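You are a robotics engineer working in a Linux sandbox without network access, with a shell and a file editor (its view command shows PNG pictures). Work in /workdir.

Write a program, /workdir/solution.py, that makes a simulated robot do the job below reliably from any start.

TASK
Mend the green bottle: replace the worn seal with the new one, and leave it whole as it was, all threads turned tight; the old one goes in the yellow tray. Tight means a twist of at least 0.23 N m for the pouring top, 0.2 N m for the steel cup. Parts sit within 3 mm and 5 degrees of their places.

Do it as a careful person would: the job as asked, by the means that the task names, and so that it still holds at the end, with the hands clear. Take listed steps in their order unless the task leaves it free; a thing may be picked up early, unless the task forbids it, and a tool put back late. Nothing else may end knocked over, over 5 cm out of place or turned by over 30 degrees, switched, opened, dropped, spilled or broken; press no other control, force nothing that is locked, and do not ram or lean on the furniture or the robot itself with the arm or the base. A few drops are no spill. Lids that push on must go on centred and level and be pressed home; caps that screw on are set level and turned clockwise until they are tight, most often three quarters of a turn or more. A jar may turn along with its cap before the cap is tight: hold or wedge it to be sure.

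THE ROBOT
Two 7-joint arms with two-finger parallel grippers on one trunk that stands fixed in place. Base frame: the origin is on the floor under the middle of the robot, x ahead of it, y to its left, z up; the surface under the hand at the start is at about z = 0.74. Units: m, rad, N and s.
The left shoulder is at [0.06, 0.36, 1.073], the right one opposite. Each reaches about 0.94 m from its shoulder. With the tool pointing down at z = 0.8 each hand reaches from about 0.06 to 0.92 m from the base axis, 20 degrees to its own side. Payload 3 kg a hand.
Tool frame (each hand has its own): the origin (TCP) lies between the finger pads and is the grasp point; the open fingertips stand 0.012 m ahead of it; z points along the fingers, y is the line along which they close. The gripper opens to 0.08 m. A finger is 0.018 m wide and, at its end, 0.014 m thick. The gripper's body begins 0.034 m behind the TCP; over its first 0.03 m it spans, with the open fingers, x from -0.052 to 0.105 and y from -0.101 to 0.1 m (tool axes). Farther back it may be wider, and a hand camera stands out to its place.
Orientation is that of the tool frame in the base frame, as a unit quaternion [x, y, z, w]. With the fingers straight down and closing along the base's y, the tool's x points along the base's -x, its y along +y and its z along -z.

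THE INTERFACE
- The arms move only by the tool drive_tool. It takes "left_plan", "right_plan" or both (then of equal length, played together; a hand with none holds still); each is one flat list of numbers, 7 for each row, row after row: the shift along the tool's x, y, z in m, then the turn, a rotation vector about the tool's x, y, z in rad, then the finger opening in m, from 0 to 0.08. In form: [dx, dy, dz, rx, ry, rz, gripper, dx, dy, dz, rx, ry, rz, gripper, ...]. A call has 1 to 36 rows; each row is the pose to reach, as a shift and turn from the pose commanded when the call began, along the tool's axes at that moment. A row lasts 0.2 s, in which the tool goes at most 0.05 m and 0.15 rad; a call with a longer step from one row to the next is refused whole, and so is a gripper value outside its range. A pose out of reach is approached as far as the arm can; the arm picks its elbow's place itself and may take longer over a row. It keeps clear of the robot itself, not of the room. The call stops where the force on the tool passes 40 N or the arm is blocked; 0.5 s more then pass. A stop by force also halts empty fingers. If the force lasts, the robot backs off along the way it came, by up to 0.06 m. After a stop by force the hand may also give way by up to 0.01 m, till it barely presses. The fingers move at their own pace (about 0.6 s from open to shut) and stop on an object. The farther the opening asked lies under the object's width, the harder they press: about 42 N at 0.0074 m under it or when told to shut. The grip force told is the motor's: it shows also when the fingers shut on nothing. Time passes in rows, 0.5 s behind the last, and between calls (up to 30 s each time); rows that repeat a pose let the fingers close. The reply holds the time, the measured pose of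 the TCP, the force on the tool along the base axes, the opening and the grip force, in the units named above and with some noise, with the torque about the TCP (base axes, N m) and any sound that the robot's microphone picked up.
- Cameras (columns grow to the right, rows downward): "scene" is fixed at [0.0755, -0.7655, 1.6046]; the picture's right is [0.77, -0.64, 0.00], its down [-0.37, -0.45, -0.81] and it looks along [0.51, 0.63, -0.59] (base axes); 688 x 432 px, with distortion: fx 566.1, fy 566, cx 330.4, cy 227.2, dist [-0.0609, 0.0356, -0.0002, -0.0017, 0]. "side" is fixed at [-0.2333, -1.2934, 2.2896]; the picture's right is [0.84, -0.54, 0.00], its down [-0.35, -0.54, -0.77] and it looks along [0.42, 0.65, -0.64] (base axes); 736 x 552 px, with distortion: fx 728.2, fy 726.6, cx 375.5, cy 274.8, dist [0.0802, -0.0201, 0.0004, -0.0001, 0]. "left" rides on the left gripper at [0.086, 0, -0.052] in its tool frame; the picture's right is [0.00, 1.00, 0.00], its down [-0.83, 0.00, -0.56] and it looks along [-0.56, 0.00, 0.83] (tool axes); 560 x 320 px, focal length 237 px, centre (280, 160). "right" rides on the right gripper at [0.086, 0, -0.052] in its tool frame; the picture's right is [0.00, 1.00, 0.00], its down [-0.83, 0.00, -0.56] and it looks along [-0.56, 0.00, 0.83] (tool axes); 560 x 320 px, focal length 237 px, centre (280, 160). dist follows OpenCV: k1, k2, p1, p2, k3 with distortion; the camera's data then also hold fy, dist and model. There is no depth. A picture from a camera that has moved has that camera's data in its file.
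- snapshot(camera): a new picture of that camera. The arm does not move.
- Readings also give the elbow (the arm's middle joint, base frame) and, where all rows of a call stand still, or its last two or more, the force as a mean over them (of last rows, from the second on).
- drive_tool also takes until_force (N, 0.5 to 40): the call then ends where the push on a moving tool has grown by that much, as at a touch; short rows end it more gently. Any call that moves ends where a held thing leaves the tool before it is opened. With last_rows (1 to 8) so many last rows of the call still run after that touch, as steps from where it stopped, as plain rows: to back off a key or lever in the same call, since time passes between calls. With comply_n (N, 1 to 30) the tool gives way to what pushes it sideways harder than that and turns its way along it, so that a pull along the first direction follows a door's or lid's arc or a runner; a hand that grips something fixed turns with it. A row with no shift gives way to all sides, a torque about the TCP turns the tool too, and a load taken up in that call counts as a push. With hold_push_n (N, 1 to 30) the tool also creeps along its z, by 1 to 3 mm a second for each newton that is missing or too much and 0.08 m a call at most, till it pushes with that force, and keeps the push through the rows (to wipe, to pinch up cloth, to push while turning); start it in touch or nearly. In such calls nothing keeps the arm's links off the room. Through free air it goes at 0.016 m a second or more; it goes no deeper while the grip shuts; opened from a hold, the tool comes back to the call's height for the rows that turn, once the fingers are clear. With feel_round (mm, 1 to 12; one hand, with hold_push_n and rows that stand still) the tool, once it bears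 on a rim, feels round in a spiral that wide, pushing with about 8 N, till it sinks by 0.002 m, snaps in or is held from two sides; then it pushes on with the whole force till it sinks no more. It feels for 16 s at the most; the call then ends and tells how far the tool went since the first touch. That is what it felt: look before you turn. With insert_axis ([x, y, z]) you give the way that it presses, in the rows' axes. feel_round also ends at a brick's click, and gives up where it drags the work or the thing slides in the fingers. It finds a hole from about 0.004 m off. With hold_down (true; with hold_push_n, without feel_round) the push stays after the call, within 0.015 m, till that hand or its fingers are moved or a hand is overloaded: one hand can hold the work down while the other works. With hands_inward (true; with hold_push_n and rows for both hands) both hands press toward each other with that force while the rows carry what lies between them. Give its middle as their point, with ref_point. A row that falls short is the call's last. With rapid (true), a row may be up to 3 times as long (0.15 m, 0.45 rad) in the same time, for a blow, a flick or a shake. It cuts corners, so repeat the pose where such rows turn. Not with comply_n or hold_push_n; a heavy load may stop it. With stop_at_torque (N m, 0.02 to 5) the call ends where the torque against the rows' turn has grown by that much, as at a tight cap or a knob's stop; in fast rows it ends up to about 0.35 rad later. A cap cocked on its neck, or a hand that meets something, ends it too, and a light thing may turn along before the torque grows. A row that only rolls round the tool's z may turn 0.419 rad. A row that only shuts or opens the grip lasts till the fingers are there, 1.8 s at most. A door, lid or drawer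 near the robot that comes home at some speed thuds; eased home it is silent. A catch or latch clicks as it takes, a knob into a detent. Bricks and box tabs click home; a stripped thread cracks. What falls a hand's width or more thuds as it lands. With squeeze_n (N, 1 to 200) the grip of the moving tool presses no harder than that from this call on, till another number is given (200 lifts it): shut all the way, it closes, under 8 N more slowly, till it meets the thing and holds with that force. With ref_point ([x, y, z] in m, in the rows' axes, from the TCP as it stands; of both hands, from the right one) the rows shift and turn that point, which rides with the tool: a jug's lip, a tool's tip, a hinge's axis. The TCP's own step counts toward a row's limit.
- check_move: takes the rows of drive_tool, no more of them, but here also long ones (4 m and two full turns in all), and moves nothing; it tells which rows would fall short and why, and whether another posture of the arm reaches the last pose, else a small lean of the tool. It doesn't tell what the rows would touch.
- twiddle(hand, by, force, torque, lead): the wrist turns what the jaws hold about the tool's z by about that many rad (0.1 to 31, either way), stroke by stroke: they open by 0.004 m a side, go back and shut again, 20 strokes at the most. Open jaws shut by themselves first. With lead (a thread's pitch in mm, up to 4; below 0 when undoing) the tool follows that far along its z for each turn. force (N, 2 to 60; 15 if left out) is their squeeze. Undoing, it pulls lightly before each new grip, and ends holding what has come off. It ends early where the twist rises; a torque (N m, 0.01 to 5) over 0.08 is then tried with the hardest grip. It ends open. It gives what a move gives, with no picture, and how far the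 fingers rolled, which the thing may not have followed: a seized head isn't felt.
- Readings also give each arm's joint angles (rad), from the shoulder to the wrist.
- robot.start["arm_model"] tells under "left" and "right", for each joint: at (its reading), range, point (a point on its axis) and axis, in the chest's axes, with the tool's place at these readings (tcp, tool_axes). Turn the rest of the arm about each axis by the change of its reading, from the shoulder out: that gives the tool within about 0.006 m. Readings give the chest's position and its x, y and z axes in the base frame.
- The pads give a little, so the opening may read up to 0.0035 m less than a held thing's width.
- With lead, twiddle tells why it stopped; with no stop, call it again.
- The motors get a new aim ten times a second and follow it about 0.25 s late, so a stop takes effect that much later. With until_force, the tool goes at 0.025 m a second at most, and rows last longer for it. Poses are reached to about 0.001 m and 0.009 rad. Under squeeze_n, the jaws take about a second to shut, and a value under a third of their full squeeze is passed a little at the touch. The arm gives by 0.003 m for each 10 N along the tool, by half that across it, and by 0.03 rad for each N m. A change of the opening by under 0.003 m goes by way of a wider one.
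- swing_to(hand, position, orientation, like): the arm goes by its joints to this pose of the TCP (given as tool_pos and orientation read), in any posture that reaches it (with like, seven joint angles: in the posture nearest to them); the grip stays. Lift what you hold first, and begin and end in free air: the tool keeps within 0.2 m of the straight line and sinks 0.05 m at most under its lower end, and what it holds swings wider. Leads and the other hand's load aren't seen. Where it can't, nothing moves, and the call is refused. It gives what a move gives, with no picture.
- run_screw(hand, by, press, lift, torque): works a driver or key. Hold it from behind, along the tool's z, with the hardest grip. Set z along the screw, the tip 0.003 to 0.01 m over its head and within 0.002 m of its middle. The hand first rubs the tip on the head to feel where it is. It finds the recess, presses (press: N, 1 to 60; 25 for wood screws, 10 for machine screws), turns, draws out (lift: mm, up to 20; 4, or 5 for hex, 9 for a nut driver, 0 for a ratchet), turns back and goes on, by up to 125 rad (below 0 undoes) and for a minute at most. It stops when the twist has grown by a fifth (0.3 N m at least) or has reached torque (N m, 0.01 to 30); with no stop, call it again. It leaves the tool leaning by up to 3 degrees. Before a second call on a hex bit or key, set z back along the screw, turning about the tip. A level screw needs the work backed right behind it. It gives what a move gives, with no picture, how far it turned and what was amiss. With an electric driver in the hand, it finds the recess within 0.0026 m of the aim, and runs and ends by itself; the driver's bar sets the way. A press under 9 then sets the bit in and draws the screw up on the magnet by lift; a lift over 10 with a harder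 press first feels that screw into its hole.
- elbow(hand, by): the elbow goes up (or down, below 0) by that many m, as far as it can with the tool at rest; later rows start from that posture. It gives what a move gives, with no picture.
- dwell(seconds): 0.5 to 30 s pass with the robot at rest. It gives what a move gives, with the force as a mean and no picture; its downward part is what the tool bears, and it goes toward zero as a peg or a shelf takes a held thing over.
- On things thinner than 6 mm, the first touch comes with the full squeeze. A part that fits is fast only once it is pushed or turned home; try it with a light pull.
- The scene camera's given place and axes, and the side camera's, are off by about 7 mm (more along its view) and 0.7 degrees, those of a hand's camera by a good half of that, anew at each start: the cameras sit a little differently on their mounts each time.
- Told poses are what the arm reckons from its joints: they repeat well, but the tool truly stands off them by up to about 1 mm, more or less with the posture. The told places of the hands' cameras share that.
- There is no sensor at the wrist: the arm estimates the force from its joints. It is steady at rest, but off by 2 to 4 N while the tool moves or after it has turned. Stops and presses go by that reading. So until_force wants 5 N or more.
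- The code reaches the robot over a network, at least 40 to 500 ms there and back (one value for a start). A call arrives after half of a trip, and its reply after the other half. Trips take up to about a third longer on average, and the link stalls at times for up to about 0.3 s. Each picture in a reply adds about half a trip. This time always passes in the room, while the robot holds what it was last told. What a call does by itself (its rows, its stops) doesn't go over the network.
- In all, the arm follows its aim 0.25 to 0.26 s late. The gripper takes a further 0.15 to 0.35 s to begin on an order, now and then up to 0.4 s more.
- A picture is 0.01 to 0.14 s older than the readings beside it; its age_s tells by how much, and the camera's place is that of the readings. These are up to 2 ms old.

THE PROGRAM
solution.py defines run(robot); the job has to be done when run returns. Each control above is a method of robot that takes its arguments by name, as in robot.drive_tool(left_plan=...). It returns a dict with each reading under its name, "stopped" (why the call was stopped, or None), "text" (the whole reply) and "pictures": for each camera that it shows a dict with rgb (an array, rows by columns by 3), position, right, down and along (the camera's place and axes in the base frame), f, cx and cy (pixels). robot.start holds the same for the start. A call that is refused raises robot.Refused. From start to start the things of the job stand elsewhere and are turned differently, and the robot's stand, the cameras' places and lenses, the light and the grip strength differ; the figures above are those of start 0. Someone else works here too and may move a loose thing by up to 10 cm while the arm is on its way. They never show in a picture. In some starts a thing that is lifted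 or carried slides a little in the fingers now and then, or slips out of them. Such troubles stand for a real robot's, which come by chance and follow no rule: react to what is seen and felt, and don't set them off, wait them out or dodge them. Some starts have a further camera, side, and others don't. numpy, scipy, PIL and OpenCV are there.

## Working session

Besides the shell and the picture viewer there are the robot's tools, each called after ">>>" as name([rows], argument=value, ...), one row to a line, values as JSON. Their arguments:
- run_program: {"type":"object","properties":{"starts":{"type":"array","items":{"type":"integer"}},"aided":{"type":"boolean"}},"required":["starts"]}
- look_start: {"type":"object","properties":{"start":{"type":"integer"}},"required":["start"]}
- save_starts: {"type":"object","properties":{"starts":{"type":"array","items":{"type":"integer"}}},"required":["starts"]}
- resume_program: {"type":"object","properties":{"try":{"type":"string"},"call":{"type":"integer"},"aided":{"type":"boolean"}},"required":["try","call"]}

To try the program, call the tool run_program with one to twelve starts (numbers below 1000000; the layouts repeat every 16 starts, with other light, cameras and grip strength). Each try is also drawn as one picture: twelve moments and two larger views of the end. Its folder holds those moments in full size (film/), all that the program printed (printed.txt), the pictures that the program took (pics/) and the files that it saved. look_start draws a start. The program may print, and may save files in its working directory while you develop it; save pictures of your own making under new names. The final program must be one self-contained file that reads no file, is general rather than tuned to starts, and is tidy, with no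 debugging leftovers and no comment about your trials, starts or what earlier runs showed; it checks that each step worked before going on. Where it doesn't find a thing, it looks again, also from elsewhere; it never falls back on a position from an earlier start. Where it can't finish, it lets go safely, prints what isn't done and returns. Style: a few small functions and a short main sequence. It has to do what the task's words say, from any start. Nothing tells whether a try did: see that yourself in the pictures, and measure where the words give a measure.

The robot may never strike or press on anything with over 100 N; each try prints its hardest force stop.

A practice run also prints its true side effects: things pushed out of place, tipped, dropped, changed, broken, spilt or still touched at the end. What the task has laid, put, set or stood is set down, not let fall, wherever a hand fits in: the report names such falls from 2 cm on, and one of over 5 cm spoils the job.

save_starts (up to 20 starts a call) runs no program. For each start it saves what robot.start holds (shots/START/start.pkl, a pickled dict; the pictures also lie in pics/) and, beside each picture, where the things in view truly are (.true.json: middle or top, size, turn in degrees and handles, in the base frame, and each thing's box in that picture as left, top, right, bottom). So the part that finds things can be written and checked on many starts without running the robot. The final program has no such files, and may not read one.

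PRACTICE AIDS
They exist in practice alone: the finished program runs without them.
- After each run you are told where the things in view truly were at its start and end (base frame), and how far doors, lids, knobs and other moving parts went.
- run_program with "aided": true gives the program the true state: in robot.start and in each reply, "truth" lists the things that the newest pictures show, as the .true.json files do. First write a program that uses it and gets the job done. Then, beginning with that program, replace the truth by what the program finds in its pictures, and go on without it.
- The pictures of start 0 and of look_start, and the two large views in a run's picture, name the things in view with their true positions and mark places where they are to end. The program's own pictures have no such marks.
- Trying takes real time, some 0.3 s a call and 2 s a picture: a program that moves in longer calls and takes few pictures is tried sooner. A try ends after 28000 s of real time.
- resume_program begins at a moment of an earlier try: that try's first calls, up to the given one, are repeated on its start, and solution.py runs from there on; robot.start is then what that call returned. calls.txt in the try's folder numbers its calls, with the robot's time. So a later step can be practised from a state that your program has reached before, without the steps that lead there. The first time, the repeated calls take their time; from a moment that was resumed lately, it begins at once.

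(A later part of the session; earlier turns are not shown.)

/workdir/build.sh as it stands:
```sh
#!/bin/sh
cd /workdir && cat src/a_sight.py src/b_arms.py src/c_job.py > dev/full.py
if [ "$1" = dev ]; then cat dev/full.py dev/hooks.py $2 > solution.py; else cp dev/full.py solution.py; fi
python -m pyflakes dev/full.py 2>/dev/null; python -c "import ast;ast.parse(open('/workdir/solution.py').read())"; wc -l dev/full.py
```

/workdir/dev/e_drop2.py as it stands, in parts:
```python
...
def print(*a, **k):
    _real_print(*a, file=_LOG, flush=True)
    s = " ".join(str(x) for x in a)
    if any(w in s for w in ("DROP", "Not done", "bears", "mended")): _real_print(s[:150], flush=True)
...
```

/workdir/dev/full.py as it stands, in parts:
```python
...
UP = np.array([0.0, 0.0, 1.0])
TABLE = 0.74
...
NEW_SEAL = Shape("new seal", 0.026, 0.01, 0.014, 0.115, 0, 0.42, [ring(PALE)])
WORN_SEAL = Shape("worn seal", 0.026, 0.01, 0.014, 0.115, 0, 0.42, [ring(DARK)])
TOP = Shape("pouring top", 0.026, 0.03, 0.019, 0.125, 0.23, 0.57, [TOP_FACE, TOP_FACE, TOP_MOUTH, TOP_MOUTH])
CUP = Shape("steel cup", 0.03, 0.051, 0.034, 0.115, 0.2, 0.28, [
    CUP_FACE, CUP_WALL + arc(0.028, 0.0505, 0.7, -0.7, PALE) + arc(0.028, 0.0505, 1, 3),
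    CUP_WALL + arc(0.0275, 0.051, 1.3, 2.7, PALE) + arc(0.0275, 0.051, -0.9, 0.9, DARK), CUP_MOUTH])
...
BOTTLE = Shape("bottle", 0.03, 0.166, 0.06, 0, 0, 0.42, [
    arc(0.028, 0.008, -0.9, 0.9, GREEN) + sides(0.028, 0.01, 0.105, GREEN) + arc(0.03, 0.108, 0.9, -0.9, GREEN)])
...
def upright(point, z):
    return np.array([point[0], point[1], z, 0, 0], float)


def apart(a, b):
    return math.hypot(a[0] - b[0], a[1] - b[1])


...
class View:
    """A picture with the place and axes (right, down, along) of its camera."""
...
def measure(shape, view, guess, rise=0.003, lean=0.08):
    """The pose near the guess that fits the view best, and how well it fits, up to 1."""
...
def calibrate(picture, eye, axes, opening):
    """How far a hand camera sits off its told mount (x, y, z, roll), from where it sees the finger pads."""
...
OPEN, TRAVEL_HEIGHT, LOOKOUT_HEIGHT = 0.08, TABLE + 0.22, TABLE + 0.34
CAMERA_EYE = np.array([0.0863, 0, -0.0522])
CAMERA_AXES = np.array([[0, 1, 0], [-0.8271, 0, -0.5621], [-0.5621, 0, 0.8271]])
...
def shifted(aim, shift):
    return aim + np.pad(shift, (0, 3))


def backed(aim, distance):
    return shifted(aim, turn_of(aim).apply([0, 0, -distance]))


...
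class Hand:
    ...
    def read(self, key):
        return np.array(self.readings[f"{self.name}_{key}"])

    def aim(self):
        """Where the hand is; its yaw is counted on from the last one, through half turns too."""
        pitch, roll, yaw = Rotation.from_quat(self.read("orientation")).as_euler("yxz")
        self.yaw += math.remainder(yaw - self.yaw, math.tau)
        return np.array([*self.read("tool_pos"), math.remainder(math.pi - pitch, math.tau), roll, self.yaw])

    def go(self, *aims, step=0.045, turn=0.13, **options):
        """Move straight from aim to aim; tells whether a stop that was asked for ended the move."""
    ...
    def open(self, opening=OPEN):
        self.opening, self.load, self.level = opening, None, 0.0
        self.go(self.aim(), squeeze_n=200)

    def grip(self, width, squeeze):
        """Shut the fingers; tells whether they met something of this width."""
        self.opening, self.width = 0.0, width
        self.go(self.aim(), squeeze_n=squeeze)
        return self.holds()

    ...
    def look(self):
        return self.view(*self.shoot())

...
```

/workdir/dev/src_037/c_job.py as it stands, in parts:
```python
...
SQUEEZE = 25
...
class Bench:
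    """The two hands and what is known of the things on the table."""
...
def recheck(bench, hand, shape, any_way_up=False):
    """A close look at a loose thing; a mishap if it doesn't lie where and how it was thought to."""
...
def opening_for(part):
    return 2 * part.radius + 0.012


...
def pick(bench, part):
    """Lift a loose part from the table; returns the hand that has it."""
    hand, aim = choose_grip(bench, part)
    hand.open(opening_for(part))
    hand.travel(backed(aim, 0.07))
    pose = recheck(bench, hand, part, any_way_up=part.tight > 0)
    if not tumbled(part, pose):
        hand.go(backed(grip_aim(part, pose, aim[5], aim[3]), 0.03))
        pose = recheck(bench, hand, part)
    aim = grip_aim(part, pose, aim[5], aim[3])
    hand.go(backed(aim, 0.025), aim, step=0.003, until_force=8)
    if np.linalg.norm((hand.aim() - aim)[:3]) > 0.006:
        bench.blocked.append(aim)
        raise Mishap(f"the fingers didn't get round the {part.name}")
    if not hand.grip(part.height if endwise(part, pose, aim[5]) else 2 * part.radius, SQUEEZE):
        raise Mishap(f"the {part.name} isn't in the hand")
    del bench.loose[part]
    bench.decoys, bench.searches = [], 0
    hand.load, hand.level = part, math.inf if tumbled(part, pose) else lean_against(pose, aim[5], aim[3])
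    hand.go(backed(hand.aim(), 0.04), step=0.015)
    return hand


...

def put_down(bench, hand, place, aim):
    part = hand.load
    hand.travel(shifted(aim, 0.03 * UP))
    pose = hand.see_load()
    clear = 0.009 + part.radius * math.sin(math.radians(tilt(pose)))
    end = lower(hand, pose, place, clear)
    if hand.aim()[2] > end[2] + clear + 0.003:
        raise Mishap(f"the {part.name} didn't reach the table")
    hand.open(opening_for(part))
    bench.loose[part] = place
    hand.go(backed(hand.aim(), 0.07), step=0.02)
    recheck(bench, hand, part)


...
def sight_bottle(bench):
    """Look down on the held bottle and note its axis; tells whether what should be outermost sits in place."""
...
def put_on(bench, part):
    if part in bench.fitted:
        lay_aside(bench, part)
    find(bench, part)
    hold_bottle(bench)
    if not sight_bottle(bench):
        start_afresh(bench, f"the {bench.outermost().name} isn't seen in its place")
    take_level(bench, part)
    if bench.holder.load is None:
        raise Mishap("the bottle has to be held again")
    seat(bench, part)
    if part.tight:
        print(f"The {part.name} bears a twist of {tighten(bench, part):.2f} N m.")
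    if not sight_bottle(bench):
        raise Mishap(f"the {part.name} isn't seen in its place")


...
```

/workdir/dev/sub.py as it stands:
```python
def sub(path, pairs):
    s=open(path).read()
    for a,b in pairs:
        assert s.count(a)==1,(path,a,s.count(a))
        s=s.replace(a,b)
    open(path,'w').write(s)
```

```bash
cd /workdir && cat runs/037_start147/pics/123_left.json; echo; cat > dev/t_cling.py <<'E'
import glob, json, sys
from multiprocessing import Pool
from PIL import Image
exec(open('/workdir/dev/full.py').read())
def load(f):
    j=json.load(open(f[:-4]+'.json'))
    pic=dict(rgb=np.array(Image.open(f).convert('RGB')),f=j['f'],cx=j['cx'],cy=j['cy'])
    A=np.array([j['right'],j['down'],j['along']])
    R=Rotation.from_matrix(A.T@CAMERA_AXES)
    p=np.array(j['position'])-R.apply(CAMERA_EYE)
    return pic,p,R
def one(d):
    out=[]
    for name in ('left','right'):
        fs=sorted(glob.glob(f'{d}/pics/*_{name}.png'))[1:]
        shots=[load(f) for f in fs]
        err=np.median([calibrate(s[0],CAMERA_EYE,CAMERA_AXES,OPEN) for s in shots[:3]],axis=0)
        eye=CAMERA_EYE+err[:3]; axes=Rotation.from_rotvec(err[3]*CAMERA_AXES[2]).apply(CAMERA_AXES)
        def fit(i,part,off=0):
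            pic,p,R=shots[i]
            v=View(pic,p+R.apply(eye),R.apply(axes))
            guess=upright(p+R.apply([0,off,0]),p[2]-part.grip-0.002)
            pose,f=measure(part,v,guess,0.002,0.04)
            return f,(R.inv().apply(pose[:3]-guess[:3])*1e3).round(0).tolist()
        for i in range(3,len(shots)-1):
            p,q=shots[i][1],shots[i+1][1]
            if apart(p,q)<0.03 and 0.03<q[2]-p[2]<0.06 and p[2]<0.82:
                h=p[2]-0.74-0.03
                part=CUP if h>0.03 else TOP if name=='left' and len([o for o in out if o[1]=='pouring top'])==0 and len([o for o in out if o[1]=='steel cup']) else (WORN_SEAL if any(o[1]=='pouring top' for o in out) else NEW_SEAL)
                out.append((d[-3:],part.name,fs[i][-13:],fit(i,part,0.006),fit(i+1,part)))
            elif name=='left' and apart(p,q)<0.01 and 0.9<p[2]<0.915 and 0.005<q[2]-p[2]<0.02:
                out.append((d[-3:],'seal on neck',fs[i][-13:],fit(i,NEW_SEAL,0.006),fit(i+1,NEW_SEAL)))
    return out
if __name__=='__main__':
    with Pool(4) as P: res=sum(P.map(one,sorted(glob.glob('/workdir/runs/037_*'))),[])
    for r in sorted(res,key=lambda r:r[1]): print(r[0],r[1],r[2],'held %.2f %s'%r[3],' after %.2f %s'%r[4])
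E
nproc; time python dev/t_cling.py
```

```text
{"position": [0.4435, 0.0955, 0.9034], "right": [0.9988, -0.0485, 0.0028], "down": [-0.0416, -0.826, 0.562], "along": [-0.025, -0.5615, -0.8271], "f": 236.7, "cx": 280.0, "cy": 160.0, "age_s": 0.098}
2
140 pouring top /165_left.png held 0.71 [-1.0, -6.0, -1.0]  after 0.20 [-6.0, 19.0, 2.0]
141 pouring top /211_left.png held 0.54 [-1.0, -6.0, -2.0]  after 0.10 [12.0, -1.0, -0.0]
142 pouring top /167_left.png held 0.63 [1.0, -6.0, -2.0]  after 0.10 [5.0, -24.0, 3.0]
143 pouring top /168_left.png held 0.76 [0.0, -6.0, -1.0]  after 0.18 [-28.0, -11.0, 4.0]
144 pouring top /165_left.png held 0.66 [-1.0, -6.0, -2.0]  after 0.15 [3.0, 1.0, -9.0]
145 pouring top /165_left.png held 0.66 [-0.0, -6.0, -1.0]  after 0.15 [-11.0, 22.0, 5.0]
146 pouring top /167_left.png held 0.63 [0.0, -6.0, -2.0]  after 0.13 [-6.0, 21.0, 2.0]
147 pouring top /256_left.png held 0.57 [0.0, -6.0, -2.0]  after 0.19 [-11.0, 23.0, 4.0]
148 pouring top /168_left.png held 0.74 [1.0, -6.0, -2.0]  after 0.20 [-14.0, 24.0, 6.0]
149 pouring top /180_left.png held 0.66 [0.0, -6.0, -2.0]  after 0.11 [-6.0, 17.0, -1.0]
150 pouring top /169_left.png held 0.79 [0.0, -6.0, -2.0]  after 0.12 [1.0, -16.0, -1.0]
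151 pouring top /165_left.png held 0.70 [-1.0, -6.0, -2.0]  after 0.19 [-18.0, 23.0, 6.0]
140 seal on neck /214_left.png held 0.29 [1.0, -6.0, -2.0]  after 0.22 [12.0, -13.0, -3.0]
141 seal on neck /259_left.png held 0.29 [0.0, -6.0, -2.0]  after 0.19 [4.0, -6.0, 6.0]
142 seal on neck /227_left.png held 0.34 [1.0, -6.0, -3.0]  after 0.31 [-7.0, -8.0, -1.0]
143 seal on neck /237_left.png held 0.30 [0.0, -6.0, -1.0]  after 0.19 [2.0, -8.0, -5.0]
144 seal on neck /214_left.png held 0.33 [1.0, -6.0, -2.0]  after 0.26 [-8.0, -12.0, -2.0]
145 seal on neck /214_left.png held 0.28 [0.0, -6.0, -3.0]  after 0.29 [-5.0, -10.0, -1.0]
146 seal on neck /216_left.png held 0.28 [0.0, -6.0, -3.0]  after 0.31 [-6.0, -9.0, -1.0]
147 seal on neck /303_left.png held 0.30 [-0.0, -6.0, -4.0]  after 0.22 [16.0, -9.0, -3.0]
148 seal on neck /217_left.png held 0.30 [-0.0, -6.0, -3.0]  after 0.15 [24.0, -11.0, -2.0]
149 seal on neck /229_left.png held 0.26 [-0.0, -6.0, -2.0]  after 0.25 [2.0, -9.0, -7.0]
150 seal on neck /217_left.png held 0.33 [1.0, -6.0, -3.0]  after 0.30 [-5.0, -12.0, -7.0]
151 seal on neck /228_left.png held 0.28 [0.0, -6.0, -2.0]  after 0.28 [-8.0, -12.0, -2.0]
140 steel cup /115_left.png held 0.42 [-0.0, -6.0, -1.0]  after 0.11 [7.0, -2.0, 10.0]
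141 steel cup /164_left.png held 0.49 [0.0, -6.0, -1.0]  after 0.12 [14.0, -6.0, 8.0]
142 steel cup /117_left.png held 0.49 [0.0, -6.0, -2.0]  after 0.06 [9.0, -4.0, 8.0]
143 steel cup /119_left.png held 0.59 [0.0, -6.0, -1.0]  after 0.25 [13.0, -6.0, 0.0]
144 steel cup /115_left.png held 0.56 [1.0, -6.0, -2.0]  after 0.02 [12.0, 7.0, 2.0]
145 steel cup /115_left.png held 0.46 [-0.0, -6.0, -2.0]  after 0.15 [13.0, -4.0, -1.0]
146 steel cup /118_left.png held 0.43 [0.0, -6.0, -2.0]  after 0.04 [8.0, 0.0, 2.0]
147 steel cup /116_left.png held 0.54 [0.0, -6.0, 4.0]  after 0.53 [0.0, -6.0, 4.0]
148 steel cup /118_left.png held 0.50 [-0.0, -6.0, -1.0]  after 0.16 [11.0, 5.0, 5.0]
149 steel cup /131_left.png held 0.55 [-0.0, -6.0, -2.0]  after 0.12 [11.0, 1.0, 0.0]
150 steel cup /119_left.png held 0.56 [0.0, -5.0, -3.0]  after 0.10 [9.0, -6.0, 3.0]
151 steel cup /116_left.png held 0.49 [-0.0, -6.0, -2.0]  after 0.12 [4.0, -1.0, 9.0]
140 worn seal /188_left.png held 0.77 [-0.0, -6.0, -2.0]  after 0.18 [-11.0, 19.0, 4.0]
140 worn seal 047_right.png held 0.21 [1.0, -6.0, -1.0]  after 0.05 [18.0, 1.0, 18.0]
141 worn seal /234_left.png held 0.80 [-0.0, -6.0, -2.0]  after 0.20 [-6.0, -9.0, 0.0]
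141 worn seal 048_right.png held 0.07 [-1.0, -6.0, -2.0]  after 0.19 [6.0, 49.0, -14.0]
142 worn seal /191_left.png held 0.80 [0.0, -6.0, -3.0]  after 0.21 [-19.0, -16.0, 6.0]
142 worn seal 047_right.png held 0.18 [7.0, -9.0, -3.0]  after 0.15 [6.0, -13.0, -2.0]
143 worn seal /198_left.png held 0.75 [1.0, -6.0, -2.0]  after 0.19 [-5.0, 22.0, -0.0]
143 worn seal 049_right.png held 0.22 [3.0, -5.0, -3.0]  after 0.06 [15.0, -1.0, 21.0]
144 worn seal /188_left.png held 0.80 [0.0, -6.0, -3.0]  after 0.21 [7.0, 6.0, -7.0]
144 worn seal 047_right.png held 0.38 [-26.0, 5.0, 8.0]  after 0.11 [-13.0, 74.0, 3.0]
145 worn seal /188_left.png held 0.77 [0.0, -6.0, -3.0]  after 0.23 [-3.0, -12.0, -5.0]
145 worn seal 047_right.png held 0.15 [2.0, -6.0, -2.0]  after 0.08 [-30.0, 37.0, 5.0]
146 worn seal /191_left.png held 0.74 [0.0, -6.0, -3.0]  after 0.10 [-4.0, 18.0, 14.0]
147 worn seal /279_left.png held 0.81 [0.0, -6.0, -4.0]  after 0.20 [-3.0, 18.0, 1.0]
147 worn seal 047_right.png held 0.09 [-14.0, -11.0, 8.0]  after 0.07 [-50.0, 59.0, 11.0]
148 worn seal /192_left.png held 0.78 [1.0, -6.0, -2.0]  after 0.18 [11.0, -0.0, -11.0]
148 worn seal 049_right.png held 0.55 [-27.0, -6.0, 9.0]  after 0.02 [29.0, 11.0, 3.0]
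149 worn seal /203_left.png held 0.70 [-0.0, -6.0, -2.0]  after 0.33 [31.0, -10.0, 6.0]
149 worn seal 063_right.png held 0.26 [4.0, -7.0, -3.0]  after 0.04 [5.0, -3.0, -0.0]
150 worn seal /192_left.png held 0.79 [-1.0, -6.0, -3.0]  after 0.26 [-19.0, 19.0, 16.0]
150 worn seal 048_right.png held -0.13 [-1.0, -6.0, -1.0]  after 0.09 [-28.0, 35.0, 16.0]
151 worn seal /189_left.png held 0.77 [-0.0, -6.0, -3.0]  after 0.22 [2.0, -13.0, -7.0]
151 worn seal 047_right.png held 0.20 [3.0, -5.0, -3.0]  after 0.05 [2.0, -7.0, -1.0]
real	0m41.453s
user	1m15.934s
sys	0m3.328s
```

```bash
cd /workdir && python - <<'E'
exec(open('/workdir/dev/sub.py').read())
sub('src/c_job.py',[("""def put_down(bench, hand, place, aim):
""","""def let_go(hand, part, place):
    \"\"\"Release a part at its place and draw back; if it comes up with a finger, set it down and release it anew.\"\"\"
    down = hand.aim()
    for again in range(3):
        if again:
            hand.go(down, step=0.004, until_force=7)
            hand.grip(2 * part.radius, SQUEEZE)
        hand.open(opening_for(part))
        hand.go(backed(down, 0.07), step=0.02)
        lifted = place + np.pad((hand.aim() - down)[:3], (0, 2))
        pose, fit = measure(part, hand.look(), lifted, 0.002, 0.04)
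        if fit < 0.25 or np.linalg.norm((pose - lifted)[:3]) > 0.009:
            break


def put_down(bench, hand, place, aim):
"""),
("""    hand.open(opening_for(part))
    bench.loose[part] = place
    hand.go(backed(hand.aim(), 0.07), step=0.02)
    recheck(bench, hand, part)
""","""    bench.loose[part] = place
    let_go(hand, part, place)
    recheck(bench, hand, part)
"""),
("""N m.")
    if not sight_bottle(bench):
""","""N m.")
    else:
        let_go(bench.worker, part, upright(bench.loose[BOTTLE], TABLE + part.seat))
    if not sight_bottle(bench):
""")])
E
./build.sh; cat > dev/e_cling.py <<'E'


def run(robot):
    bench = Bench(robot)
    hand = bench.worker
    hand.opening = 0.0
    global measure
    plain = measure
    def measure(*a):
        out = plain(*a)
        print("measure", out[0].round(4), round(float(out[1]), 2), "guess", a[2].round(4), [th.get("centre") for th in hand.readings["truth"] if th["name"] == "steel cup"])
        return out
    hand.eye = CAMERA_EYE + np.array(ERR[:3])
    hand.axes = Rotation.from_rotvec(ERR[3] * CAMERA_AXES[2]).apply(CAMERA_AXES)
    place = upright((0.44, 0.01), TABLE)
    bench.loose[CUP] = place
    let_go(hand, CUP, place)
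    print(recheck(bench, hand, CUP))
E
python - <<'E'
import re
src=open('/workdir/dev/t_cling.py').read().split("def one")[0]
exec(src)
fs=sorted(glob.glob('/workdir/runs/037_start147/pics/*_left.png'))[1:4]
err=np.median([calibrate(load(f)[0],CAMERA_EYE,CAMERA_AXES,OPEN) for f in fs],axis=0)
open('/workdir/dev/e_cling.py','a').write("\nERR = %r\n"%err.tolist())
print(err)
E
cat dev/full.py dev/e_cling.py > solution.py
```

```text
1147 dev/full.py
[ 0.00231252 -0.0005825   0.00229564 -0.00241976]
```

>>> resume_program(try="037_start147", call=96, aided=true)

```text
start 147: the program crashed; ended at 177 s after 18 calls; force stops 0; side effects: tea flask is still touched; flask cup is still touched; picture: runs/040_start147/film.png
truly, at the start (base frame, m): vacuum bottle middle [0.677, -0.126, 0.808], turned -80.0 degrees; new seal middle [0.695, -0.391, 0.745], turned -71.0 degrees; steel cup middle [0.677, -0.126, 0.881], turned -80.0 degrees; scrap tray top [0.685, 0.09, 0.744], turned -87.0 degrees; seal card middle [0.716, -0.275, 0.743], turned -74.0 degrees; yellow tray middle [0.685, 0.09, 0.751], turned -87.0 degrees; yellow baby t-shirt middle [0.773, -0.579, 0.763], its own corners (two of the hem, then the upper outer ends) [[0.829, -0.628, 0.775], [0.677, -0.63, 0.742], [0.759, -0.484, 0.741], [0.848, -0.611, 0.767]], the middle of its top edge [0.84, -0.625, 0.742], 25% lying open; leaflet middle [0.913, -0.017, 0.873], turned -95.0 degrees
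truly, at the end (base frame, m): vacuum bottle middle [0.655, -0.115, 0.809], turned -81.0 degrees; new seal middle [0.439, 0.12, 0.745], turned -47.0 degrees; pouring top middle [0.655, -0.115, 0.88], turned -81.0 degrees; steel cup middle [0.433, 0.009, 0.836], turned -58.0 degrees; worn seal middle [0.655, -0.115, 0.86], turned -81.0 degrees; scrap tray top [0.685, 0.09, 0.744], turned -87.0 degrees; seal card middle [0.716, -0.275, 0.743], turned -74.0 degrees; yellow tray middle [0.685, 0.09, 0.751], turned -87.0 degrees; leaflet middle [0.913, -0.017, 0.873], turned -95.0 degrees
measure [ 0.4339  0.0097  0.8111 -0.0364 -0.0164] 0.53 guess [0.4397 0.0104 0.8093 0.     0.    ] [[0.433, 0.009, 0.836]]
measure [ 0.4336  0.0087  0.8107 -0.0267 -0.0135] 0.53 guess [0.4392 0.0097 0.8094 0.     0.    ] [[0.433, 0.009, 0.836]]
measure [ 0.4342  0.0088  0.8113 -0.0343 -0.0147] 0.53 guess [0.4402 0.01   0.8101 0.     0.    ] [[0.433, 0.009, 0.836]]
measure [ 0.4127 -0.0722  0.7319 -0.0084 -0.3945] 0.33 guess [ 0.413 -0.089  0.74   0.     0.   ] [[0.433, 0.009, 0.836]]
Traceback (most recent call last):
  File "solution.py", line 1165, in run
    print(recheck(bench, hand, CUP))
          ~~~~~~~^^^^^^^^^^^^^^^^^^
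  File "solution.py", line 626, in recheck
    raise Mishap(f"the {shape.name} isn't where it was")
<run_path>.Mishap: the steel cup isn't where it was
```

```bash
cd /workdir && cat > dev/e_cling2.py <<'E'


def run(robot):
    bench = Bench(robot)
    hand = bench.worker
    hand.opening = 0.0
    def cup():
        return [th for th in hand.readings.get("truth", []) if th["name"] == "steel cup"][0]
    def show(tag):
        r = hand.readings
        extra = [l[:70] for l in r["text"].split("\n") if l and not l.startswith(("time_s", "left", "right", "chest", "stops so far"))]
        print("%6.1f" % r["time_s"], tag, "p", hand.read("tool_pos"), "F", hand.read("ft_force"), "w", hand.read("grip_width"), "g", hand.read("grip_force"),
              cup().get("centre"), cup().get("tilt"), cup().get("yaw"), extra)
    def test():
        hand.go(backed(down, 0.07), step=0.02); hand.look(); show("  up")
        return cup()["centre"][2] > 0.79
    down = hand.aim()
    hand.open(0.072); show("open")
    for remedy in REMEDIES:
        if not test():
            return print("FREE")
        print("--", remedy)
        depth, force, squeeze = remedy
        hand.go(shifted(down, 0.01 * UP), step=0.02)
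        hand.go(shifted(down, -depth * UP), step=0.002, until_force=force); show("down")
        if squeeze:
            hand.grip(0.06, squeeze); show("grip")
            hand.open(0.072); show("open")
    print("stuck" if test() else "FREE")

REMEDIES = [(0.006, 8, 0), (0.006, 15, 0), (0.006, 15, 25), (0.006, 15, 200), (0.012, 25, 0)]
E
cat dev/full.py dev/e_cling2.py > solution.py
```

```text
(no output)
```

>>> resume_program(try="037_start147", call=96, aided=true)

```text
start 147: the program ran to its end; ended at 169 s after 14 calls; force stops 0; side effects: tea flask is still touched; picture: runs/041_start147/film.png
truly, at the start (base frame, m): vacuum bottle middle [0.677, -0.126, 0.808], turned -80.0 degrees; new seal middle [0.695, -0.391, 0.745], turned -71.0 degrees; steel cup middle [0.677, -0.126, 0.881], turned -80.0 degrees; scrap tray top [0.685, 0.09, 0.744], turned -87.0 degrees; seal card middle [0.716, -0.275, 0.743], turned -74.0 degrees; yellow tray middle [0.685, 0.09, 0.751], turned -87.0 degrees; yellow baby t-shirt middle [0.773, -0.579, 0.763], its own corners (two of the hem, then the upper outer ends) [[0.829, -0.628, 0.775], [0.677, -0.63, 0.742], [0.759, -0.484, 0.741], [0.848, -0.611, 0.767]], the middle of its top edge [0.84, -0.625, 0.742], 25% lying open; leaflet middle [0.913, -0.017, 0.873], turned -95.0 degrees
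truly, at the end (base frame, m): vacuum bottle middle [0.655, -0.115, 0.809], turned -81.0 degrees; new seal middle [0.439, 0.12, 0.745], turned -47.0 degrees; pouring top middle [0.655, -0.115, 0.88], turned -81.0 degrees; steel cup middle [0.434, 0.009, 0.765], turned -59.0 degrees; worn seal middle [0.655, -0.115, 0.86], turned -81.0 degrees; scrap tray top [0.685, 0.09, 0.744], turned -87.0 degrees; seal card middle [0.716, -0.275, 0.743], turned -74.0 degrees; yellow tray middle [0.685, 0.09, 0.751], turned -87.0 degrees; leaflet middle [0.913, -0.017, 0.873], turned -95.0 degrees
 153.8 open p [0.4396 0.0091 0.7813] F [ 0.3 -1.7  1.5] w 0.0725 g 0.2 [0.433, 0.01, 0.766] 2 -58.0 []
 156.2   up p [0.4394 0.0093 0.851 ] F [-0.5 -0.9 -0.1] w 0.0725 g 0.1 [0.433, 0.009, 0.836] 2 -58.0 ['taken']
-- (0.006, 8, 0)
 160.0 down p [0.4399 0.0089 0.7808] F [-0.7 -0.9  0.4] w 0.0725 g 0.0 [0.433, 0.009, 0.766] 1 -58.0 ['stopped in row 9 (left hand): the force on the tool changed by as much']
 162.4   up p [0.4392 0.0092 0.8512] F [-1.6  0.4 -0.7] w 0.0725 g 0.0 [0.433, 0.009, 0.836] 1 -58.0 ['taken']
-- (0.006, 15, 0)
 165.8 down p [0.4408 0.0091 0.7809] F [-3.2  4.  11.6] w 0.0729 g 1.1 [0.434, 0.009, 0.766] 0 -59.0 []
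 168.4   up p [0.4377 0.0097 0.8463] F [ 1.4 -0.3 -0.9] w 0.0725 g 0.0 [0.434, 0.009, 0.765] 0 -59.0 ['taken']
FREE
```

```bash
cd /workdir && python - <<'E'
exec(open('/workdir/dev/sub.py').read())
sub('src/c_job.py',[("""if it comes up with a finger, set it down and release it anew.""","""if it comes up with a finger, press it down and try anew."""),
("""    for again in range(3):
        if again:
            hand.go(down, step=0.004, until_force=7)
""","""    for again in range(4):
        if again:
            hand.go(shifted(down, -0.006 * UP), step=0.003, until_force=12 + 3 * again)
""")])
E
./build.sh; cat dev/full.py dev/e_cling.py > solution.py
```

```text
1147 dev/full.py
```

>>> resume_program(try="037_start147", call=96, aided=true)

```text
start 147: the program ran to its end; ended at 170 s after 13 calls; force stops 0; side effects: tea flask is still touched; picture: runs/042_start147/film.png
truly, at the start (base frame, m): vacuum bottle middle [0.677, -0.126, 0.808], turned -80.0 degrees; new seal middle [0.695, -0.391, 0.745], turned -71.0 degrees; steel cup middle [0.677, -0.126, 0.881], turned -80.0 degrees; scrap tray top [0.685, 0.09, 0.744], turned -87.0 degrees; seal card middle [0.716, -0.275, 0.743], turned -74.0 degrees; yellow tray middle [0.685, 0.09, 0.751], turned -87.0 degrees; yellow baby t-shirt middle [0.773, -0.579, 0.763], its own corners (two of the hem, then the upper outer ends) [[0.829, -0.628, 0.775], [0.677, -0.63, 0.742], [0.759, -0.484, 0.741], [0.848, -0.611, 0.767]], the middle of its top edge [0.84, -0.625, 0.742], 25% lying open; leaflet middle [0.913, -0.017, 0.873], turned -95.0 degrees
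truly, at the end (base frame, m): vacuum bottle middle [0.655, -0.115, 0.809], turned -81.0 degrees; new seal middle [0.439, 0.12, 0.745], turned -47.0 degrees; pouring top middle [0.655, -0.115, 0.88], turned -81.0 degrees; steel cup middle [0.44, 0.009, 0.765], turned -60.0 degrees; worn seal middle [0.655, -0.115, 0.86], turned -81.0 degrees; scrap tray top [0.685, 0.09, 0.744], turned -87.0 degrees; seal card middle [0.716, -0.275, 0.743], turned -74.0 degrees; yellow tray middle [0.685, 0.09, 0.751], turned -87.0 degrees; leaflet middle [0.913, -0.017, 0.873], turned -95.0 degrees
measure [ 0.434   0.0097  0.8112 -0.0362 -0.0163] 0.53 guess [0.4396 0.0104 0.8097 0.     0.    ] [[0.433, 0.009, 0.836]]
measure [ 0.458   0.0073  0.8036  0.1561 -0.1204] 0.15 guess [0.4391 0.0104 0.8103 0.     0.    ] [[0.44, 0.009, 0.765]]
measure [ 0.4401  0.0098  0.7407 -0.0067 -0.0096] 0.77 guess [0.44  0.007 0.74  0.    0.   ] [[0.44, 0.009, 0.765]]
[0.44005808 0.00978642 0.74       0.         0.        ]
```

```bash
cd /workdir && ./build.sh && grep -n "def let_go" -A16 solution.py && tail -12 solution.py && awk 'length>120' solution.py | wc -l
```

```text
1147 dev/full.py
833:def let_go(hand, part, place):
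834-    """Release a part at its place and draw back; if it comes up with a finger, press it down and try anew."""
835-    down = hand.aim()
836-    for again in range(4):
837-        if again:
838-            hand.go(shifted(down, -0.006 * UP), step=0.003, until_force=12 + 3 * again)
839-            hand.grip(2 * part.radius, SQUEEZE)
840-        hand.open(opening_for(part))
841-        hand.go(backed(down, 0.07), step=0.02)
842-        lifted = place + np.pad((hand.aim() - down)[:3], (0, 2))
843-        pose, fit = measure(part, hand.look(), lifted, 0.002, 0.04)
844-        if fit < 0.25 or np.linalg.norm((pose - lifted)[:3]) > 0.009:
845-            break
846-
847-
848-def put_down(bench, hand, place, aim):
849-    part = hand.load


def run(robot):
    bench = Bench(robot)
    for number, (_, *step) in enumerate(STEPS):
        if not persist(bench, *step):
            print("Not done:", "; ".join(name for name, *_ in STEPS[number:]))
            persist(bench, free_hands)
            break
    else:
        print("The bottle is mended.")
    persist(bench, stand_clear)
0
```

>>> run_program(starts=[152,153,154,155,156,157,158,159,160,161,162,163])

```text
start 152: the program ran to its end; ended at 528 s after 336 calls; force stops 0; side effects: none; picture: runs/043_start152/film.png
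truly, at the start (base frame, m): vacuum bottle middle [0.77, 0.064, 0.808], turned -51.0 degrees; new seal middle [0.788, -0.198, 0.751], turned -151.0 degrees; steel cup middle [0.77, 0.064, 0.881], turned -51.0 degrees; scrap tray top [0.771, 0.193, 0.744], turned -90.0 degrees; seal card middle [0.751, -0.2, 0.743], turned -111.0 degrees
truly, at the end (base frame, m): vacuum bottle middle [0.772, 0.065, 0.808], turned -55.0 degrees; new seal middle [0.772, 0.065, 0.86], turned -135.0 degrees; steel cup middle [0.772, 0.065, 0.881], turned -2.0 degrees; worn seal middle [0.77, 0.192, 0.749], turned 24.0 degrees; scrap tray top [0.771, 0.193, 0.744], turned -90.0 degrees; leaflet middle [0.968, -0.084, 0.873], turned -96.0 degrees; yellow tray middle [0.771, 0.193, 0.751], turned -90.0 degrees; seal card middle [0.751, -0.2, 0.743], turned -111.0 degrees
The pouring top bears a twist of 0.62 N m.
The steel cup bears a twist of 0.81 N m.
The bottle is mended.

start 153: the program ran to its end; ended at 2617 s after 1225 calls; force stops 0; side effects: none; picture: runs/043_start153/film.png
truly, at the start (base frame, m): vacuum bottle middle [0.613, -0.037, 0.808], turned -108.0 degrees; new seal middle [0.829, -0.088, 0.745], turned -86.0 degrees; steel cup middle [0.613, -0.037, 0.881], turned -108.0 degrees; scrap tray top [0.779, 0.209, 0.744], turned -121.0 degrees; seal card middle [0.736, -0.151, 0.743], turned -90.0 degrees; yellow tray middle [0.779, 0.209, 0.751], turned -121.0 degrees; yellow baby t-shirt middle [0.823, -0.43, 0.763], its own corners (two of the hem, then the upper outer ends) [[0.879, -0.478, 0.775], [0.727, -0.48, 0.742], [0.809, -0.334, 0.741], [0.898, -0.461, 0.767]], the middle of its top edge [0.889, -0.475, 0.742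], 25% lying open
truly, at the end (base frame, m): vacuum bottle middle [0.593, -0.031, 0.808], turned -110.0 degrees; new seal middle [0.846, 0.002, 0.745], turned -79.0 degrees; steel cup middle [0.593, -0.031, 0.881], turned -110.0 degrees; scrap tray top [0.779, 0.209, 0.744], turned -121.0 degrees
Trying again: the new seal lies 0.099 m from where it was.
Trying again: there is no room to pick up the new seal.
Trying again: there is no room to pick up the new seal.
Trying again: the new seal isn't where it was.
Trying again: the new seal lies 0.038 m from where it was.
Trying again: there is no room to pick up the new seal.
Trying again: the new seal isn't seen.
Trying again: there is no room to pick up the new seal.
Trying again: the new seal isn't seen.
Trying again: there is no room to pick up the new seal.
Trying again: the new seal isn't seen.
Trying again: there is no room to pick up the new seal.
Trying again: the new seal lies 0.034 m from where it was.
Trying again: there is no room to pick up the new seal.
Trying again: the new seal isn't where it was.
Trying again: the new seal isn't seen.
Trying again: there is no room to pick up the new seal.
Trying again: the new seal lies 0.033 m from where it was.
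Trying again: there is no room to pick up the new seal.
Trying again: the new seal lies 0.041 m from where it was.
Trying again: there is no room to pick up the new seal.
Trying again: the new seal isn't seen.
Trying again: there is no room to pick up the new seal.
Trying again: the new seal isn't seen.
Trying again: there is no room to pick up the new seal.
Trying again: the new seal lies 0.032 m from where it was.
Trying again: there is no room to pick up the new seal.
Trying again: the new seal isn't seen.
Trying again: there is no room to pick up the new seal.
Trying again: the new seal isn't seen.
Not done: lay the new seal ready; take off the steel cup; take off the pouring top; put the worn seal in the tray; fit the new seal; screw on the pouring top; screw on the steel cup

start 154: the program ran to its end; ended at 582 s after 341 calls; force stops 0; side effects: none; picture: runs/043_start154/film.png
truly, at the start (base frame, m): vacuum bottle middle [0.591, 0.067, 0.808], turned -123.0 degrees; new seal middle [0.736, 0.016, 0.745], turned -147.0 degrees; steel cup middle [0.591, 0.067, 0.881], turned -123.0 degrees; scrap tray top [0.662, 0.198, 0.744], turned -100.0 degrees; yellow tray middle [0.662, 0.198, 0.751], turned -100.0 degrees; red baby t-shirt middle [0.723, 0.467, 0.76], its own corners (two of the hem, then the upper outer ends) [[0.679, 0.488, 0.741], [0.711, 0.484, 0.742], [0.661, 0.497, 0.743], [0.754, 0.413, 0.741]], the middle of its top edge [0.731, 0.536, 0.742], 28% lying open; seal card middle [0.695, -0.199, 0.743], turned -90.0 degrees
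truly, at the end (base frame, m): vacuum bottle middle [0.589, 0.066, 0.808], turned -119.0 degrees; new seal middle [0.589, 0.065, 0.86], turned 129.0 degrees; steel cup middle [0.589, 0.066, 0.881], turned -62.0 degrees; worn seal middle [0.66, 0.199, 0.749], turned -68.0 degrees; scrap tray top [0.662, 0.198, 0.744], turned -100.0 degrees; yellow tray middle [0.662, 0.198, 0.751], turned -100.0 degrees; seal card middle [0.695, -0.199, 0.743], turned -90.0 degrees; leaflet middle [0.894, -0.06, 0.873], turned -92.0 degrees; red baby t-shirt middle [0.723, 0.467, 0.76], its own corners (two of the hem, then the upper outer ends) [[0.679, 0.488, 0.741], [0.711, 0.484, 0.742], [0.661, 0.497, 0.743], [0.754, 0.413, 0.741]], the middle of its top edge [0.731, 0.536, 0.742], 28% lying open
The pouring top bears a twist of 0.64 N m.
Trying again: the steel cup lies 0.069 m from where it was.
The steel cup bears a twist of 0.61 N m.
The bottle is mended.

start 155: the program ran to its end; ended at 652 s after 408 calls; force stops 0; side effects: none; picture: runs/043_start155/film.png
truly, at the start (base frame, m): vacuum bottle middle [0.644, -0.071, 0.808], turned -95.0 degrees; new seal middle [0.78, -0.002, 0.745], turned -176.0 degrees; steel cup middle [0.644, -0.071, 0.881], turned -95.0 degrees; scrap tray top [0.695, 0.124, 0.744], turned -125.0 degrees; yellow tray middle [0.695, 0.124, 0.751], turned -125.0 degrees; red baby t-shirt middle [0.773, 0.417, 0.76], its own corners (two of the hem, then the upper outer ends) [[0.729, 0.438, 0.741], [0.761, 0.434, 0.742], [0.711, 0.447, 0.743], [0.804, 0.363, 0.741]], the middle of its top edge [0.781, 0.486, 0.742], 28% lying open; seal card middle [0.699, -0.23, 0.743], turned -92.0 degrees; leaflet middle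 [0.923, 0.001, 0.873], turned -90.0 degrees
truly, at the end (base frame, m): vacuum bottle middle [0.646, -0.072, 0.808], turned -104.0 degrees; new seal middle [0.646, -0.072, 0.86], turned 79.0 degrees; steel cup middle [0.646, -0.072, 0.881], turned -47.0 degrees; worn seal middle [0.694, 0.124, 0.749], turned -51.0 degrees; scrap tray top [0.695, 0.123, 0.744], turned -125.0 degrees; seal card middle [0.699, -0.23, 0.743], turned -92.0 degrees; yellow tray middle [0.695, 0.123, 0.751], turned -125.0 degrees; leaflet middle [0.923, 0.001, 0.873], turned -90.0 degrees
Trying again: the left hand was stopped: stopped in row 1 (left hand): the held thing left the tool; the commanded pose is now the measured one.
The pouring top bears a twist of 0.62 N m.
The steel cup bears a twist of 0.55 N m.
The bottle is mended.

start 156: the program ran to its end; ended at 743 s after 452 calls; force stops 0; side effects: none; picture: runs/043_start156/film.png
truly, at the start (base frame, m): vacuum bottle middle [0.735, 0.092, 0.808], turned -163.0 degrees; new seal middle [0.702, -0.164, 0.751], turned 79.0 degrees; steel cup middle [0.735, 0.092, 0.881], turned -163.0 degrees; scrap tray top [0.766, 0.234, 0.744], turned -88.0 degrees; seal card middle [0.74, -0.174, 0.743], turned -61.0 degrees; yellow baby t-shirt middle [0.823, -0.429, 0.763], its own corners (two of the hem, then the upper outer ends) [[0.879, -0.478, 0.775], [0.727, -0.48, 0.742], [0.809, -0.334, 0.741], [0.898, -0.461, 0.767]], the middle of its top edge [0.89, -0.475, 0.742], 25% lying open
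truly, at the end (base frame, m): vacuum bottle middle [0.735, 0.089, 0.808], turned -165.0 degrees; new seal middle [0.735, 0.088, 0.86], turned -29.0 degrees; steel cup middle [0.735, 0.089, 0.881], turned 118.0 degrees; worn seal middle [0.766, 0.235, 0.749], turned -87.0 degrees; scrap tray top [0.766, 0.234, 0.744], turned -89.0 degrees; seal card middle [0.741, -0.174, 0.743], turned -61.0 degrees; leaflet middle [0.99, 0.042, 0.873], turned -95.0 degrees; yellow tray middle [0.766, 0.234, 0.751], turned -89.0 degrees
Trying again: the left hand was stopped: stopped in row 14 (left hand): the held thing left the tool; the commanded pose is now the measured one.
Trying again: the bottle has shifted in the hand.
Trying again: the bottle has shifted in the hand.
Trying again: the steel cup isn't on the bottle.
Trying again: the steel cup lies another way up.
Trying again: the bottle has shifted in the hand.
The pouring top bears a twist of 0.51 N m.
The steel cup bears a twist of 0.58 N m.
The bottle is mended.

start 157: the program ran to its end; ended at 594 s after 348 calls; force stops 0; side effects: none; picture: runs/043_start157/film.png
truly, at the start (base frame, m): vacuum bottle middle [0.706, 0.011, 0.808], turned -30.0 degrees; new seal middle [0.749, -0.117, 0.745], turned 86.0 degrees; steel cup middle [0.706, 0.011, 0.881], turned -30.0 degrees; scrap tray top [0.626, 0.137, 0.744], turned -81.0 degrees; yellow tray middle [0.626, 0.137, 0.751], turned -81.0 degrees; seal card middle [0.632, -0.259, 0.743], turned -95.0 degrees; leaflet middle [0.899, -0.149, 0.873], turned -90.0 degrees; red baby t-shirt middle [0.723, 0.417, 0.76], its own corners (two of the hem, then the upper outer ends) [[0.679, 0.438, 0.741], [0.711, 0.435, 0.742],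 [0.661, 0.448, 0.743], [0.754, 0.363, 0.741]], the middle of its top edge [0.73, 0.486, 0.742], 28% lying open
truly, at the end (base frame, m): vacuum bottle middle [0.707, 0.01, 0.808], turned -33.0 degrees; new seal middle [0.707, 0.01, 0.86], turned 159.0 degrees; steel cup middle [0.707, 0.01, 0.881], turned 18.0 degrees; worn seal middle [0.626, 0.136, 0.749], turned 54.0 degrees; scrap tray top [0.626, 0.137, 0.744], turned -81.0 degrees; leaflet middle [0.899, -0.149, 0.873], turned -90.0 degrees; yellow tray middle [0.626, 0.137, 0.751], turned -81.0 degrees; seal card middle [0.632, -0.259, 0.743], turned -95.0 degrees; red baby t-shirt middle [0.723, 0.417, 0.76], its own corners (two of the hem, then the upper outer ends) [[0.679, 0.438, 0.741], [0.711, 0.435, 0.742], [0.661, 0.448, 0.743], [0.754, 0.363, 0.741]], the middle of its top edge [0.73, 0.486, 0.742], 28% lying open
Trying again: the left hand was stopped: stopped in row 14 (left hand): the held thing left the tool; the commanded pose is now the measured one.
The pouring top bears a twist of 0.42 N m.
The steel cup bears a twist of 0.41 N m.
The bottle is mended.

start 158: the program ran to its end; ended at 712 s after 376 calls; force stops 0; side effects: none; picture: runs/043_start158/film.png
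truly, at the start (base frame, m): vacuum bottle middle [0.751, -0.073, 0.808], turned -109.0 degrees; new seal middle [0.687, -0.234, 0.75], turned -24.0 degrees; steel cup middle [0.751, -0.073, 0.881], turned -109.0 degrees; scrap tray top [0.774, 0.101, 0.744], turned 14.0 degrees; seal card middle [0.736, -0.229, 0.743], turned -97.0 degrees; yellow tray middle [0.774, 0.101, 0.751], turned 14.0 degrees
truly, at the end (base frame, m): vacuum bottle middle [0.753, -0.076, 0.808], turned -109.0 degrees; new seal middle [0.753, -0.076, 0.86], turned 27.0 degrees; steel cup middle [0.753, -0.076, 0.881], turned -45.0 degrees; worn seal middle [0.774, 0.103, 0.749], turned -29.0 degrees; scrap tray top [0.775, 0.1, 0.744], turned 14.0 degrees; seal card middle [0.737, -0.229, 0.743], turned -97.0 degrees; yellow tray middle [0.775, 0.1, 0.751], turned 14.0 degrees; leaflet middle [0.99, -0.001, 0.873], turned -91.0 degrees; yellow baby t-shirt middle [0.823, -0.479, 0.763], its own corners (two of the hem, then the upper outer ends) [[0.879, -0.528, 0.775], [0.727, -0.53, 0.742], [0.809, -0.384, 0.741], [0.898, -0.511, 0.767]], the middle of its top edge [0.89, -0.525, 0.742], 25% lying open
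Trying again: the right hand was stopped: stopped in row 20 (right hand): the held thing left the tool; the commanded pose is now the measured one.
The pouring top bears a twist of 0.45 N m.
The steel cup bears a twist of 0.53 N m.
The bottle is mended.

start 159: the program ran to its end; ended at 530 s after 351 calls; force stops 0; side effects: none; picture: runs/043_start159/film.png
truly, at the start (base frame, m): vacuum bottle middle [0.747, -0.025, 0.808], turned -45.0 degrees; new seal middle [0.767, -0.285, 0.745], turned -96.0 degrees; steel cup middle [0.747, -0.025, 0.881], turned -45.0 degrees; scrap tray top [0.6, -0.041, 0.744], turned -7.0 degrees; seal card middle [0.639, -0.275, 0.743], turned -88.0 degrees; yellow tray middle [0.6, -0.041, 0.751], turned -7.0 degrees
truly, at the end (base frame, m): vacuum bottle middle [0.748, -0.025, 0.808], turned -44.0 degrees; new seal middle [0.747, -0.026, 0.86], turned -126.0 degrees; steel cup middle [0.748, -0.025, 0.881], turned 11.0 degrees; worn seal middle [0.6, -0.042, 0.749], turned -58.0 degrees; scrap tray top [0.601, -0.041, 0.744], turned -7.0 degrees; leaflet middle [0.915, -0.024, 0.873], turned -90.0 degrees; yellow tray middle [0.601, -0.041, 0.751], turned -7.0 degrees; seal card middle [0.639, -0.275, 0.743], turned -88.0 degrees; red baby t-shirt middle [0.723, 0.417, 0.76], its own corners (two of the hem, then the upper outer ends) [[0.679, 0.438, 0.741], [0.711, 0.435, 0.742], [0.661, 0.448, 0.743], [0.754, 0.363, 0.741]], the middle of its top edge [0.73, 0.486, 0.742], 28% lying open
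The pouring top bears a twist of 0.47 N m.
The steel cup bears a twist of 0.74 N m.
The bottle is mended.

start 160: the program ran to its end; ended at 496 s after 333 calls; force stops 0; side effects: none; picture: runs/043_start160/film.png
truly, at the start (base frame, m): vacuum bottle middle [0.599, 0.133, 0.808], turned -84.0 degrees; new seal middle [0.695, -0.121, 0.75], turned -10.0 degrees; steel cup middle [0.599, 0.133, 0.881], turned -84.0 degrees; scrap tray top [0.724, 0.284, 0.744], turned -94.0 degrees; yellow tray middle [0.724, 0.284, 0.751], turned -94.0 degrees; seal card middle [0.643, -0.109, 0.743], turned -79.0 degrees; red baby t-shirt middle [0.723, 0.567, 0.76], its own corners (two of the hem, then the upper outer ends) [[0.679, 0.588, 0.741], [0.711, 0.584, 0.742], [0.661, 0.597, 0.743], [0.754, 0.513, 0.741]], the middle of its top edge [0.731, 0.636, 0.742], 28% lying open
truly, at the end (base frame, m): vacuum bottle middle [0.597, 0.134, 0.808], turned -88.0 degrees; new seal middle [0.596, 0.135, 0.86], turned -12.0 degrees; steel cup middle [0.597, 0.134, 0.881], turned -35.0 degrees; worn seal middle [0.723, 0.286, 0.749], turned -30.0 degrees; scrap tray top [0.725, 0.284, 0.744], turned -94.0 degrees; seal card middle [0.644, -0.109, 0.743], turned -79.0 degrees; yellow tray middle [0.725, 0.284, 0.751], turned -94.0 degrees; leaflet middle [0.897, -0.024, 0.873], turned -86.0 degrees; red baby t-shirt middle [0.723, 0.567, 0.76], its own corners (two of the hem, then the upper outer ends) [[0.679, 0.588, 0.741], [0.711, 0.584, 0.742], [0.661, 0.597, 0.743], [0.754, 0.513, 0.741]], the middle of its top edge [0.731, 0.636, 0.742], 28% lying open
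The pouring top bears a twist of 0.61 N m.
The steel cup bears a twist of 0.54 N m.
The bottle is mended.

start 161: the program ran to its end; ended at 676 s after 372 calls; force stops 0; side effects: none; picture: runs/043_start161/film.png
truly, at the start (base frame, m): vacuum bottle middle [0.563, -0.156, 0.808], turned -46.0 degrees; new seal middle [0.75, -0.247, 0.745], turned -149.0 degrees; steel cup middle [0.563, -0.156, 0.881], turned -46.0 degrees; scrap tray top [0.644, -0.007, 0.744], turned -146.0 degrees; seal card middle [0.635, -0.299, 0.743], turned -83.0 degrees; yellow tray middle [0.644, -0.007, 0.751], turned -146.0 degrees
truly, at the end (base frame, m): vacuum bottle middle [0.561, -0.156, 0.808], turned -43.0 degrees; new seal middle [0.562, -0.157, 0.86], turned -178.0 degrees; steel cup middle [0.561, -0.156, 0.881], turned 2.0 degrees; worn seal middle [0.644, -0.006, 0.749], turned 57.0 degrees; seal card middle [0.635, -0.299, 0.743], turned -83.0 degrees; yellow tray middle [0.644, -0.007, 0.751], turned -146.0 degrees; leaflet middle [0.915, -0.12, 0.873], turned -90.0 degrees
Trying again: the new seal lies 0.075 m from where it was.
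The pouring top bears a twist of 0.57 N m.
The steel cup bears a twist of 0.42 N m.
The bottle is mended.

start 162: the program ran to its end; ended at 548 s after 335 calls; force stops 0; side effects: none; picture: runs/043_start162/film.png
truly, at the start (base frame, m): vacuum bottle middle [0.717, 0.1, 0.808], turned -154.0 degrees; new seal middle [0.841, 0.01, 0.745], turned 128.0 degrees; steel cup middle [0.717, 0.1, 0.881], turned -154.0 degrees; scrap tray top [0.813, 0.246, 0.744], turned -79.0 degrees; seal card middle [0.727, -0.122, 0.743], turned -104.0 degrees; yellow tray middle [0.813, 0.246, 0.751], turned -79.0 degrees
truly, at the end (base frame, m): vacuum bottle middle [0.717, 0.101, 0.808], turned -156.0 degrees; new seal middle [0.717, 0.101, 0.86], turned -5.0 degrees; steel cup middle [0.717, 0.101, 0.881], turned -103.0 degrees; worn seal middle [0.812, 0.246, 0.749], turned -75.0 degrees; scrap tray top [0.813, 0.246, 0.744], turned -79.0 degrees; seal card middle [0.727, -0.122, 0.743], turned -104.0 degrees; yellow tray middle [0.813, 0.246, 0.751], turned -79.0 degrees; leaflet middle [1.007, 0.082, 0.873], turned -90.0 degrees
The pouring top bears a twist of 0.50 N m.
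The steel cup bears a twist of 0.60 N m.
The bottle is mended.

start 163: the program ran to its end; ended at 519 s after 335 calls; force stops 0; side effects: none; picture: runs/043_start163/film.png
truly, at the start (base frame, m): vacuum bottle middle [0.677, -0.126, 0.808], turned -80.0 degrees; new seal middle [0.695, -0.391, 0.745], turned -71.0 degrees; steel cup middle [0.677, -0.126, 0.881], turned -80.0 degrees; scrap tray top [0.685, 0.09, 0.744], turned -87.0 degrees; seal card middle [0.716, -0.275, 0.743], turned -74.0 degrees; yellow baby t-shirt middle [0.773, -0.579, 0.763], its own corners (two of the hem, then the upper outer ends) [[0.829, -0.628, 0.775], [0.677, -0.63, 0.742], [0.759, -0.484, 0.741], [0.848, -0.611, 0.767]], the middle of its top edge [0.84, -0.625, 0.742], 25% lying open
truly, at the end (base frame, m): vacuum bottle middle [0.677, -0.129, 0.808], turned -88.0 degrees; new seal middle [0.678, -0.128, 0.86], turned -63.0 degrees; steel cup middle [0.677, -0.129, 0.881], turned -46.0 degrees; worn seal middle [0.683, 0.091, 0.749], turned 11.0 degrees; scrap tray top [0.686, 0.09, 0.744], turned -87.0 degrees; seal card middle [0.716, -0.275, 0.743], turned -74.0 degrees; leaflet middle [0.913, -0.017, 0.873], turned -95.0 degrees; yellow tray middle [0.686, 0.09, 0.751], turned -87.0 degrees
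The pouring top bears a twist of 0.44 N m.
The steel cup bears a twist of 0.47 N m.
The bottle is mended.
```

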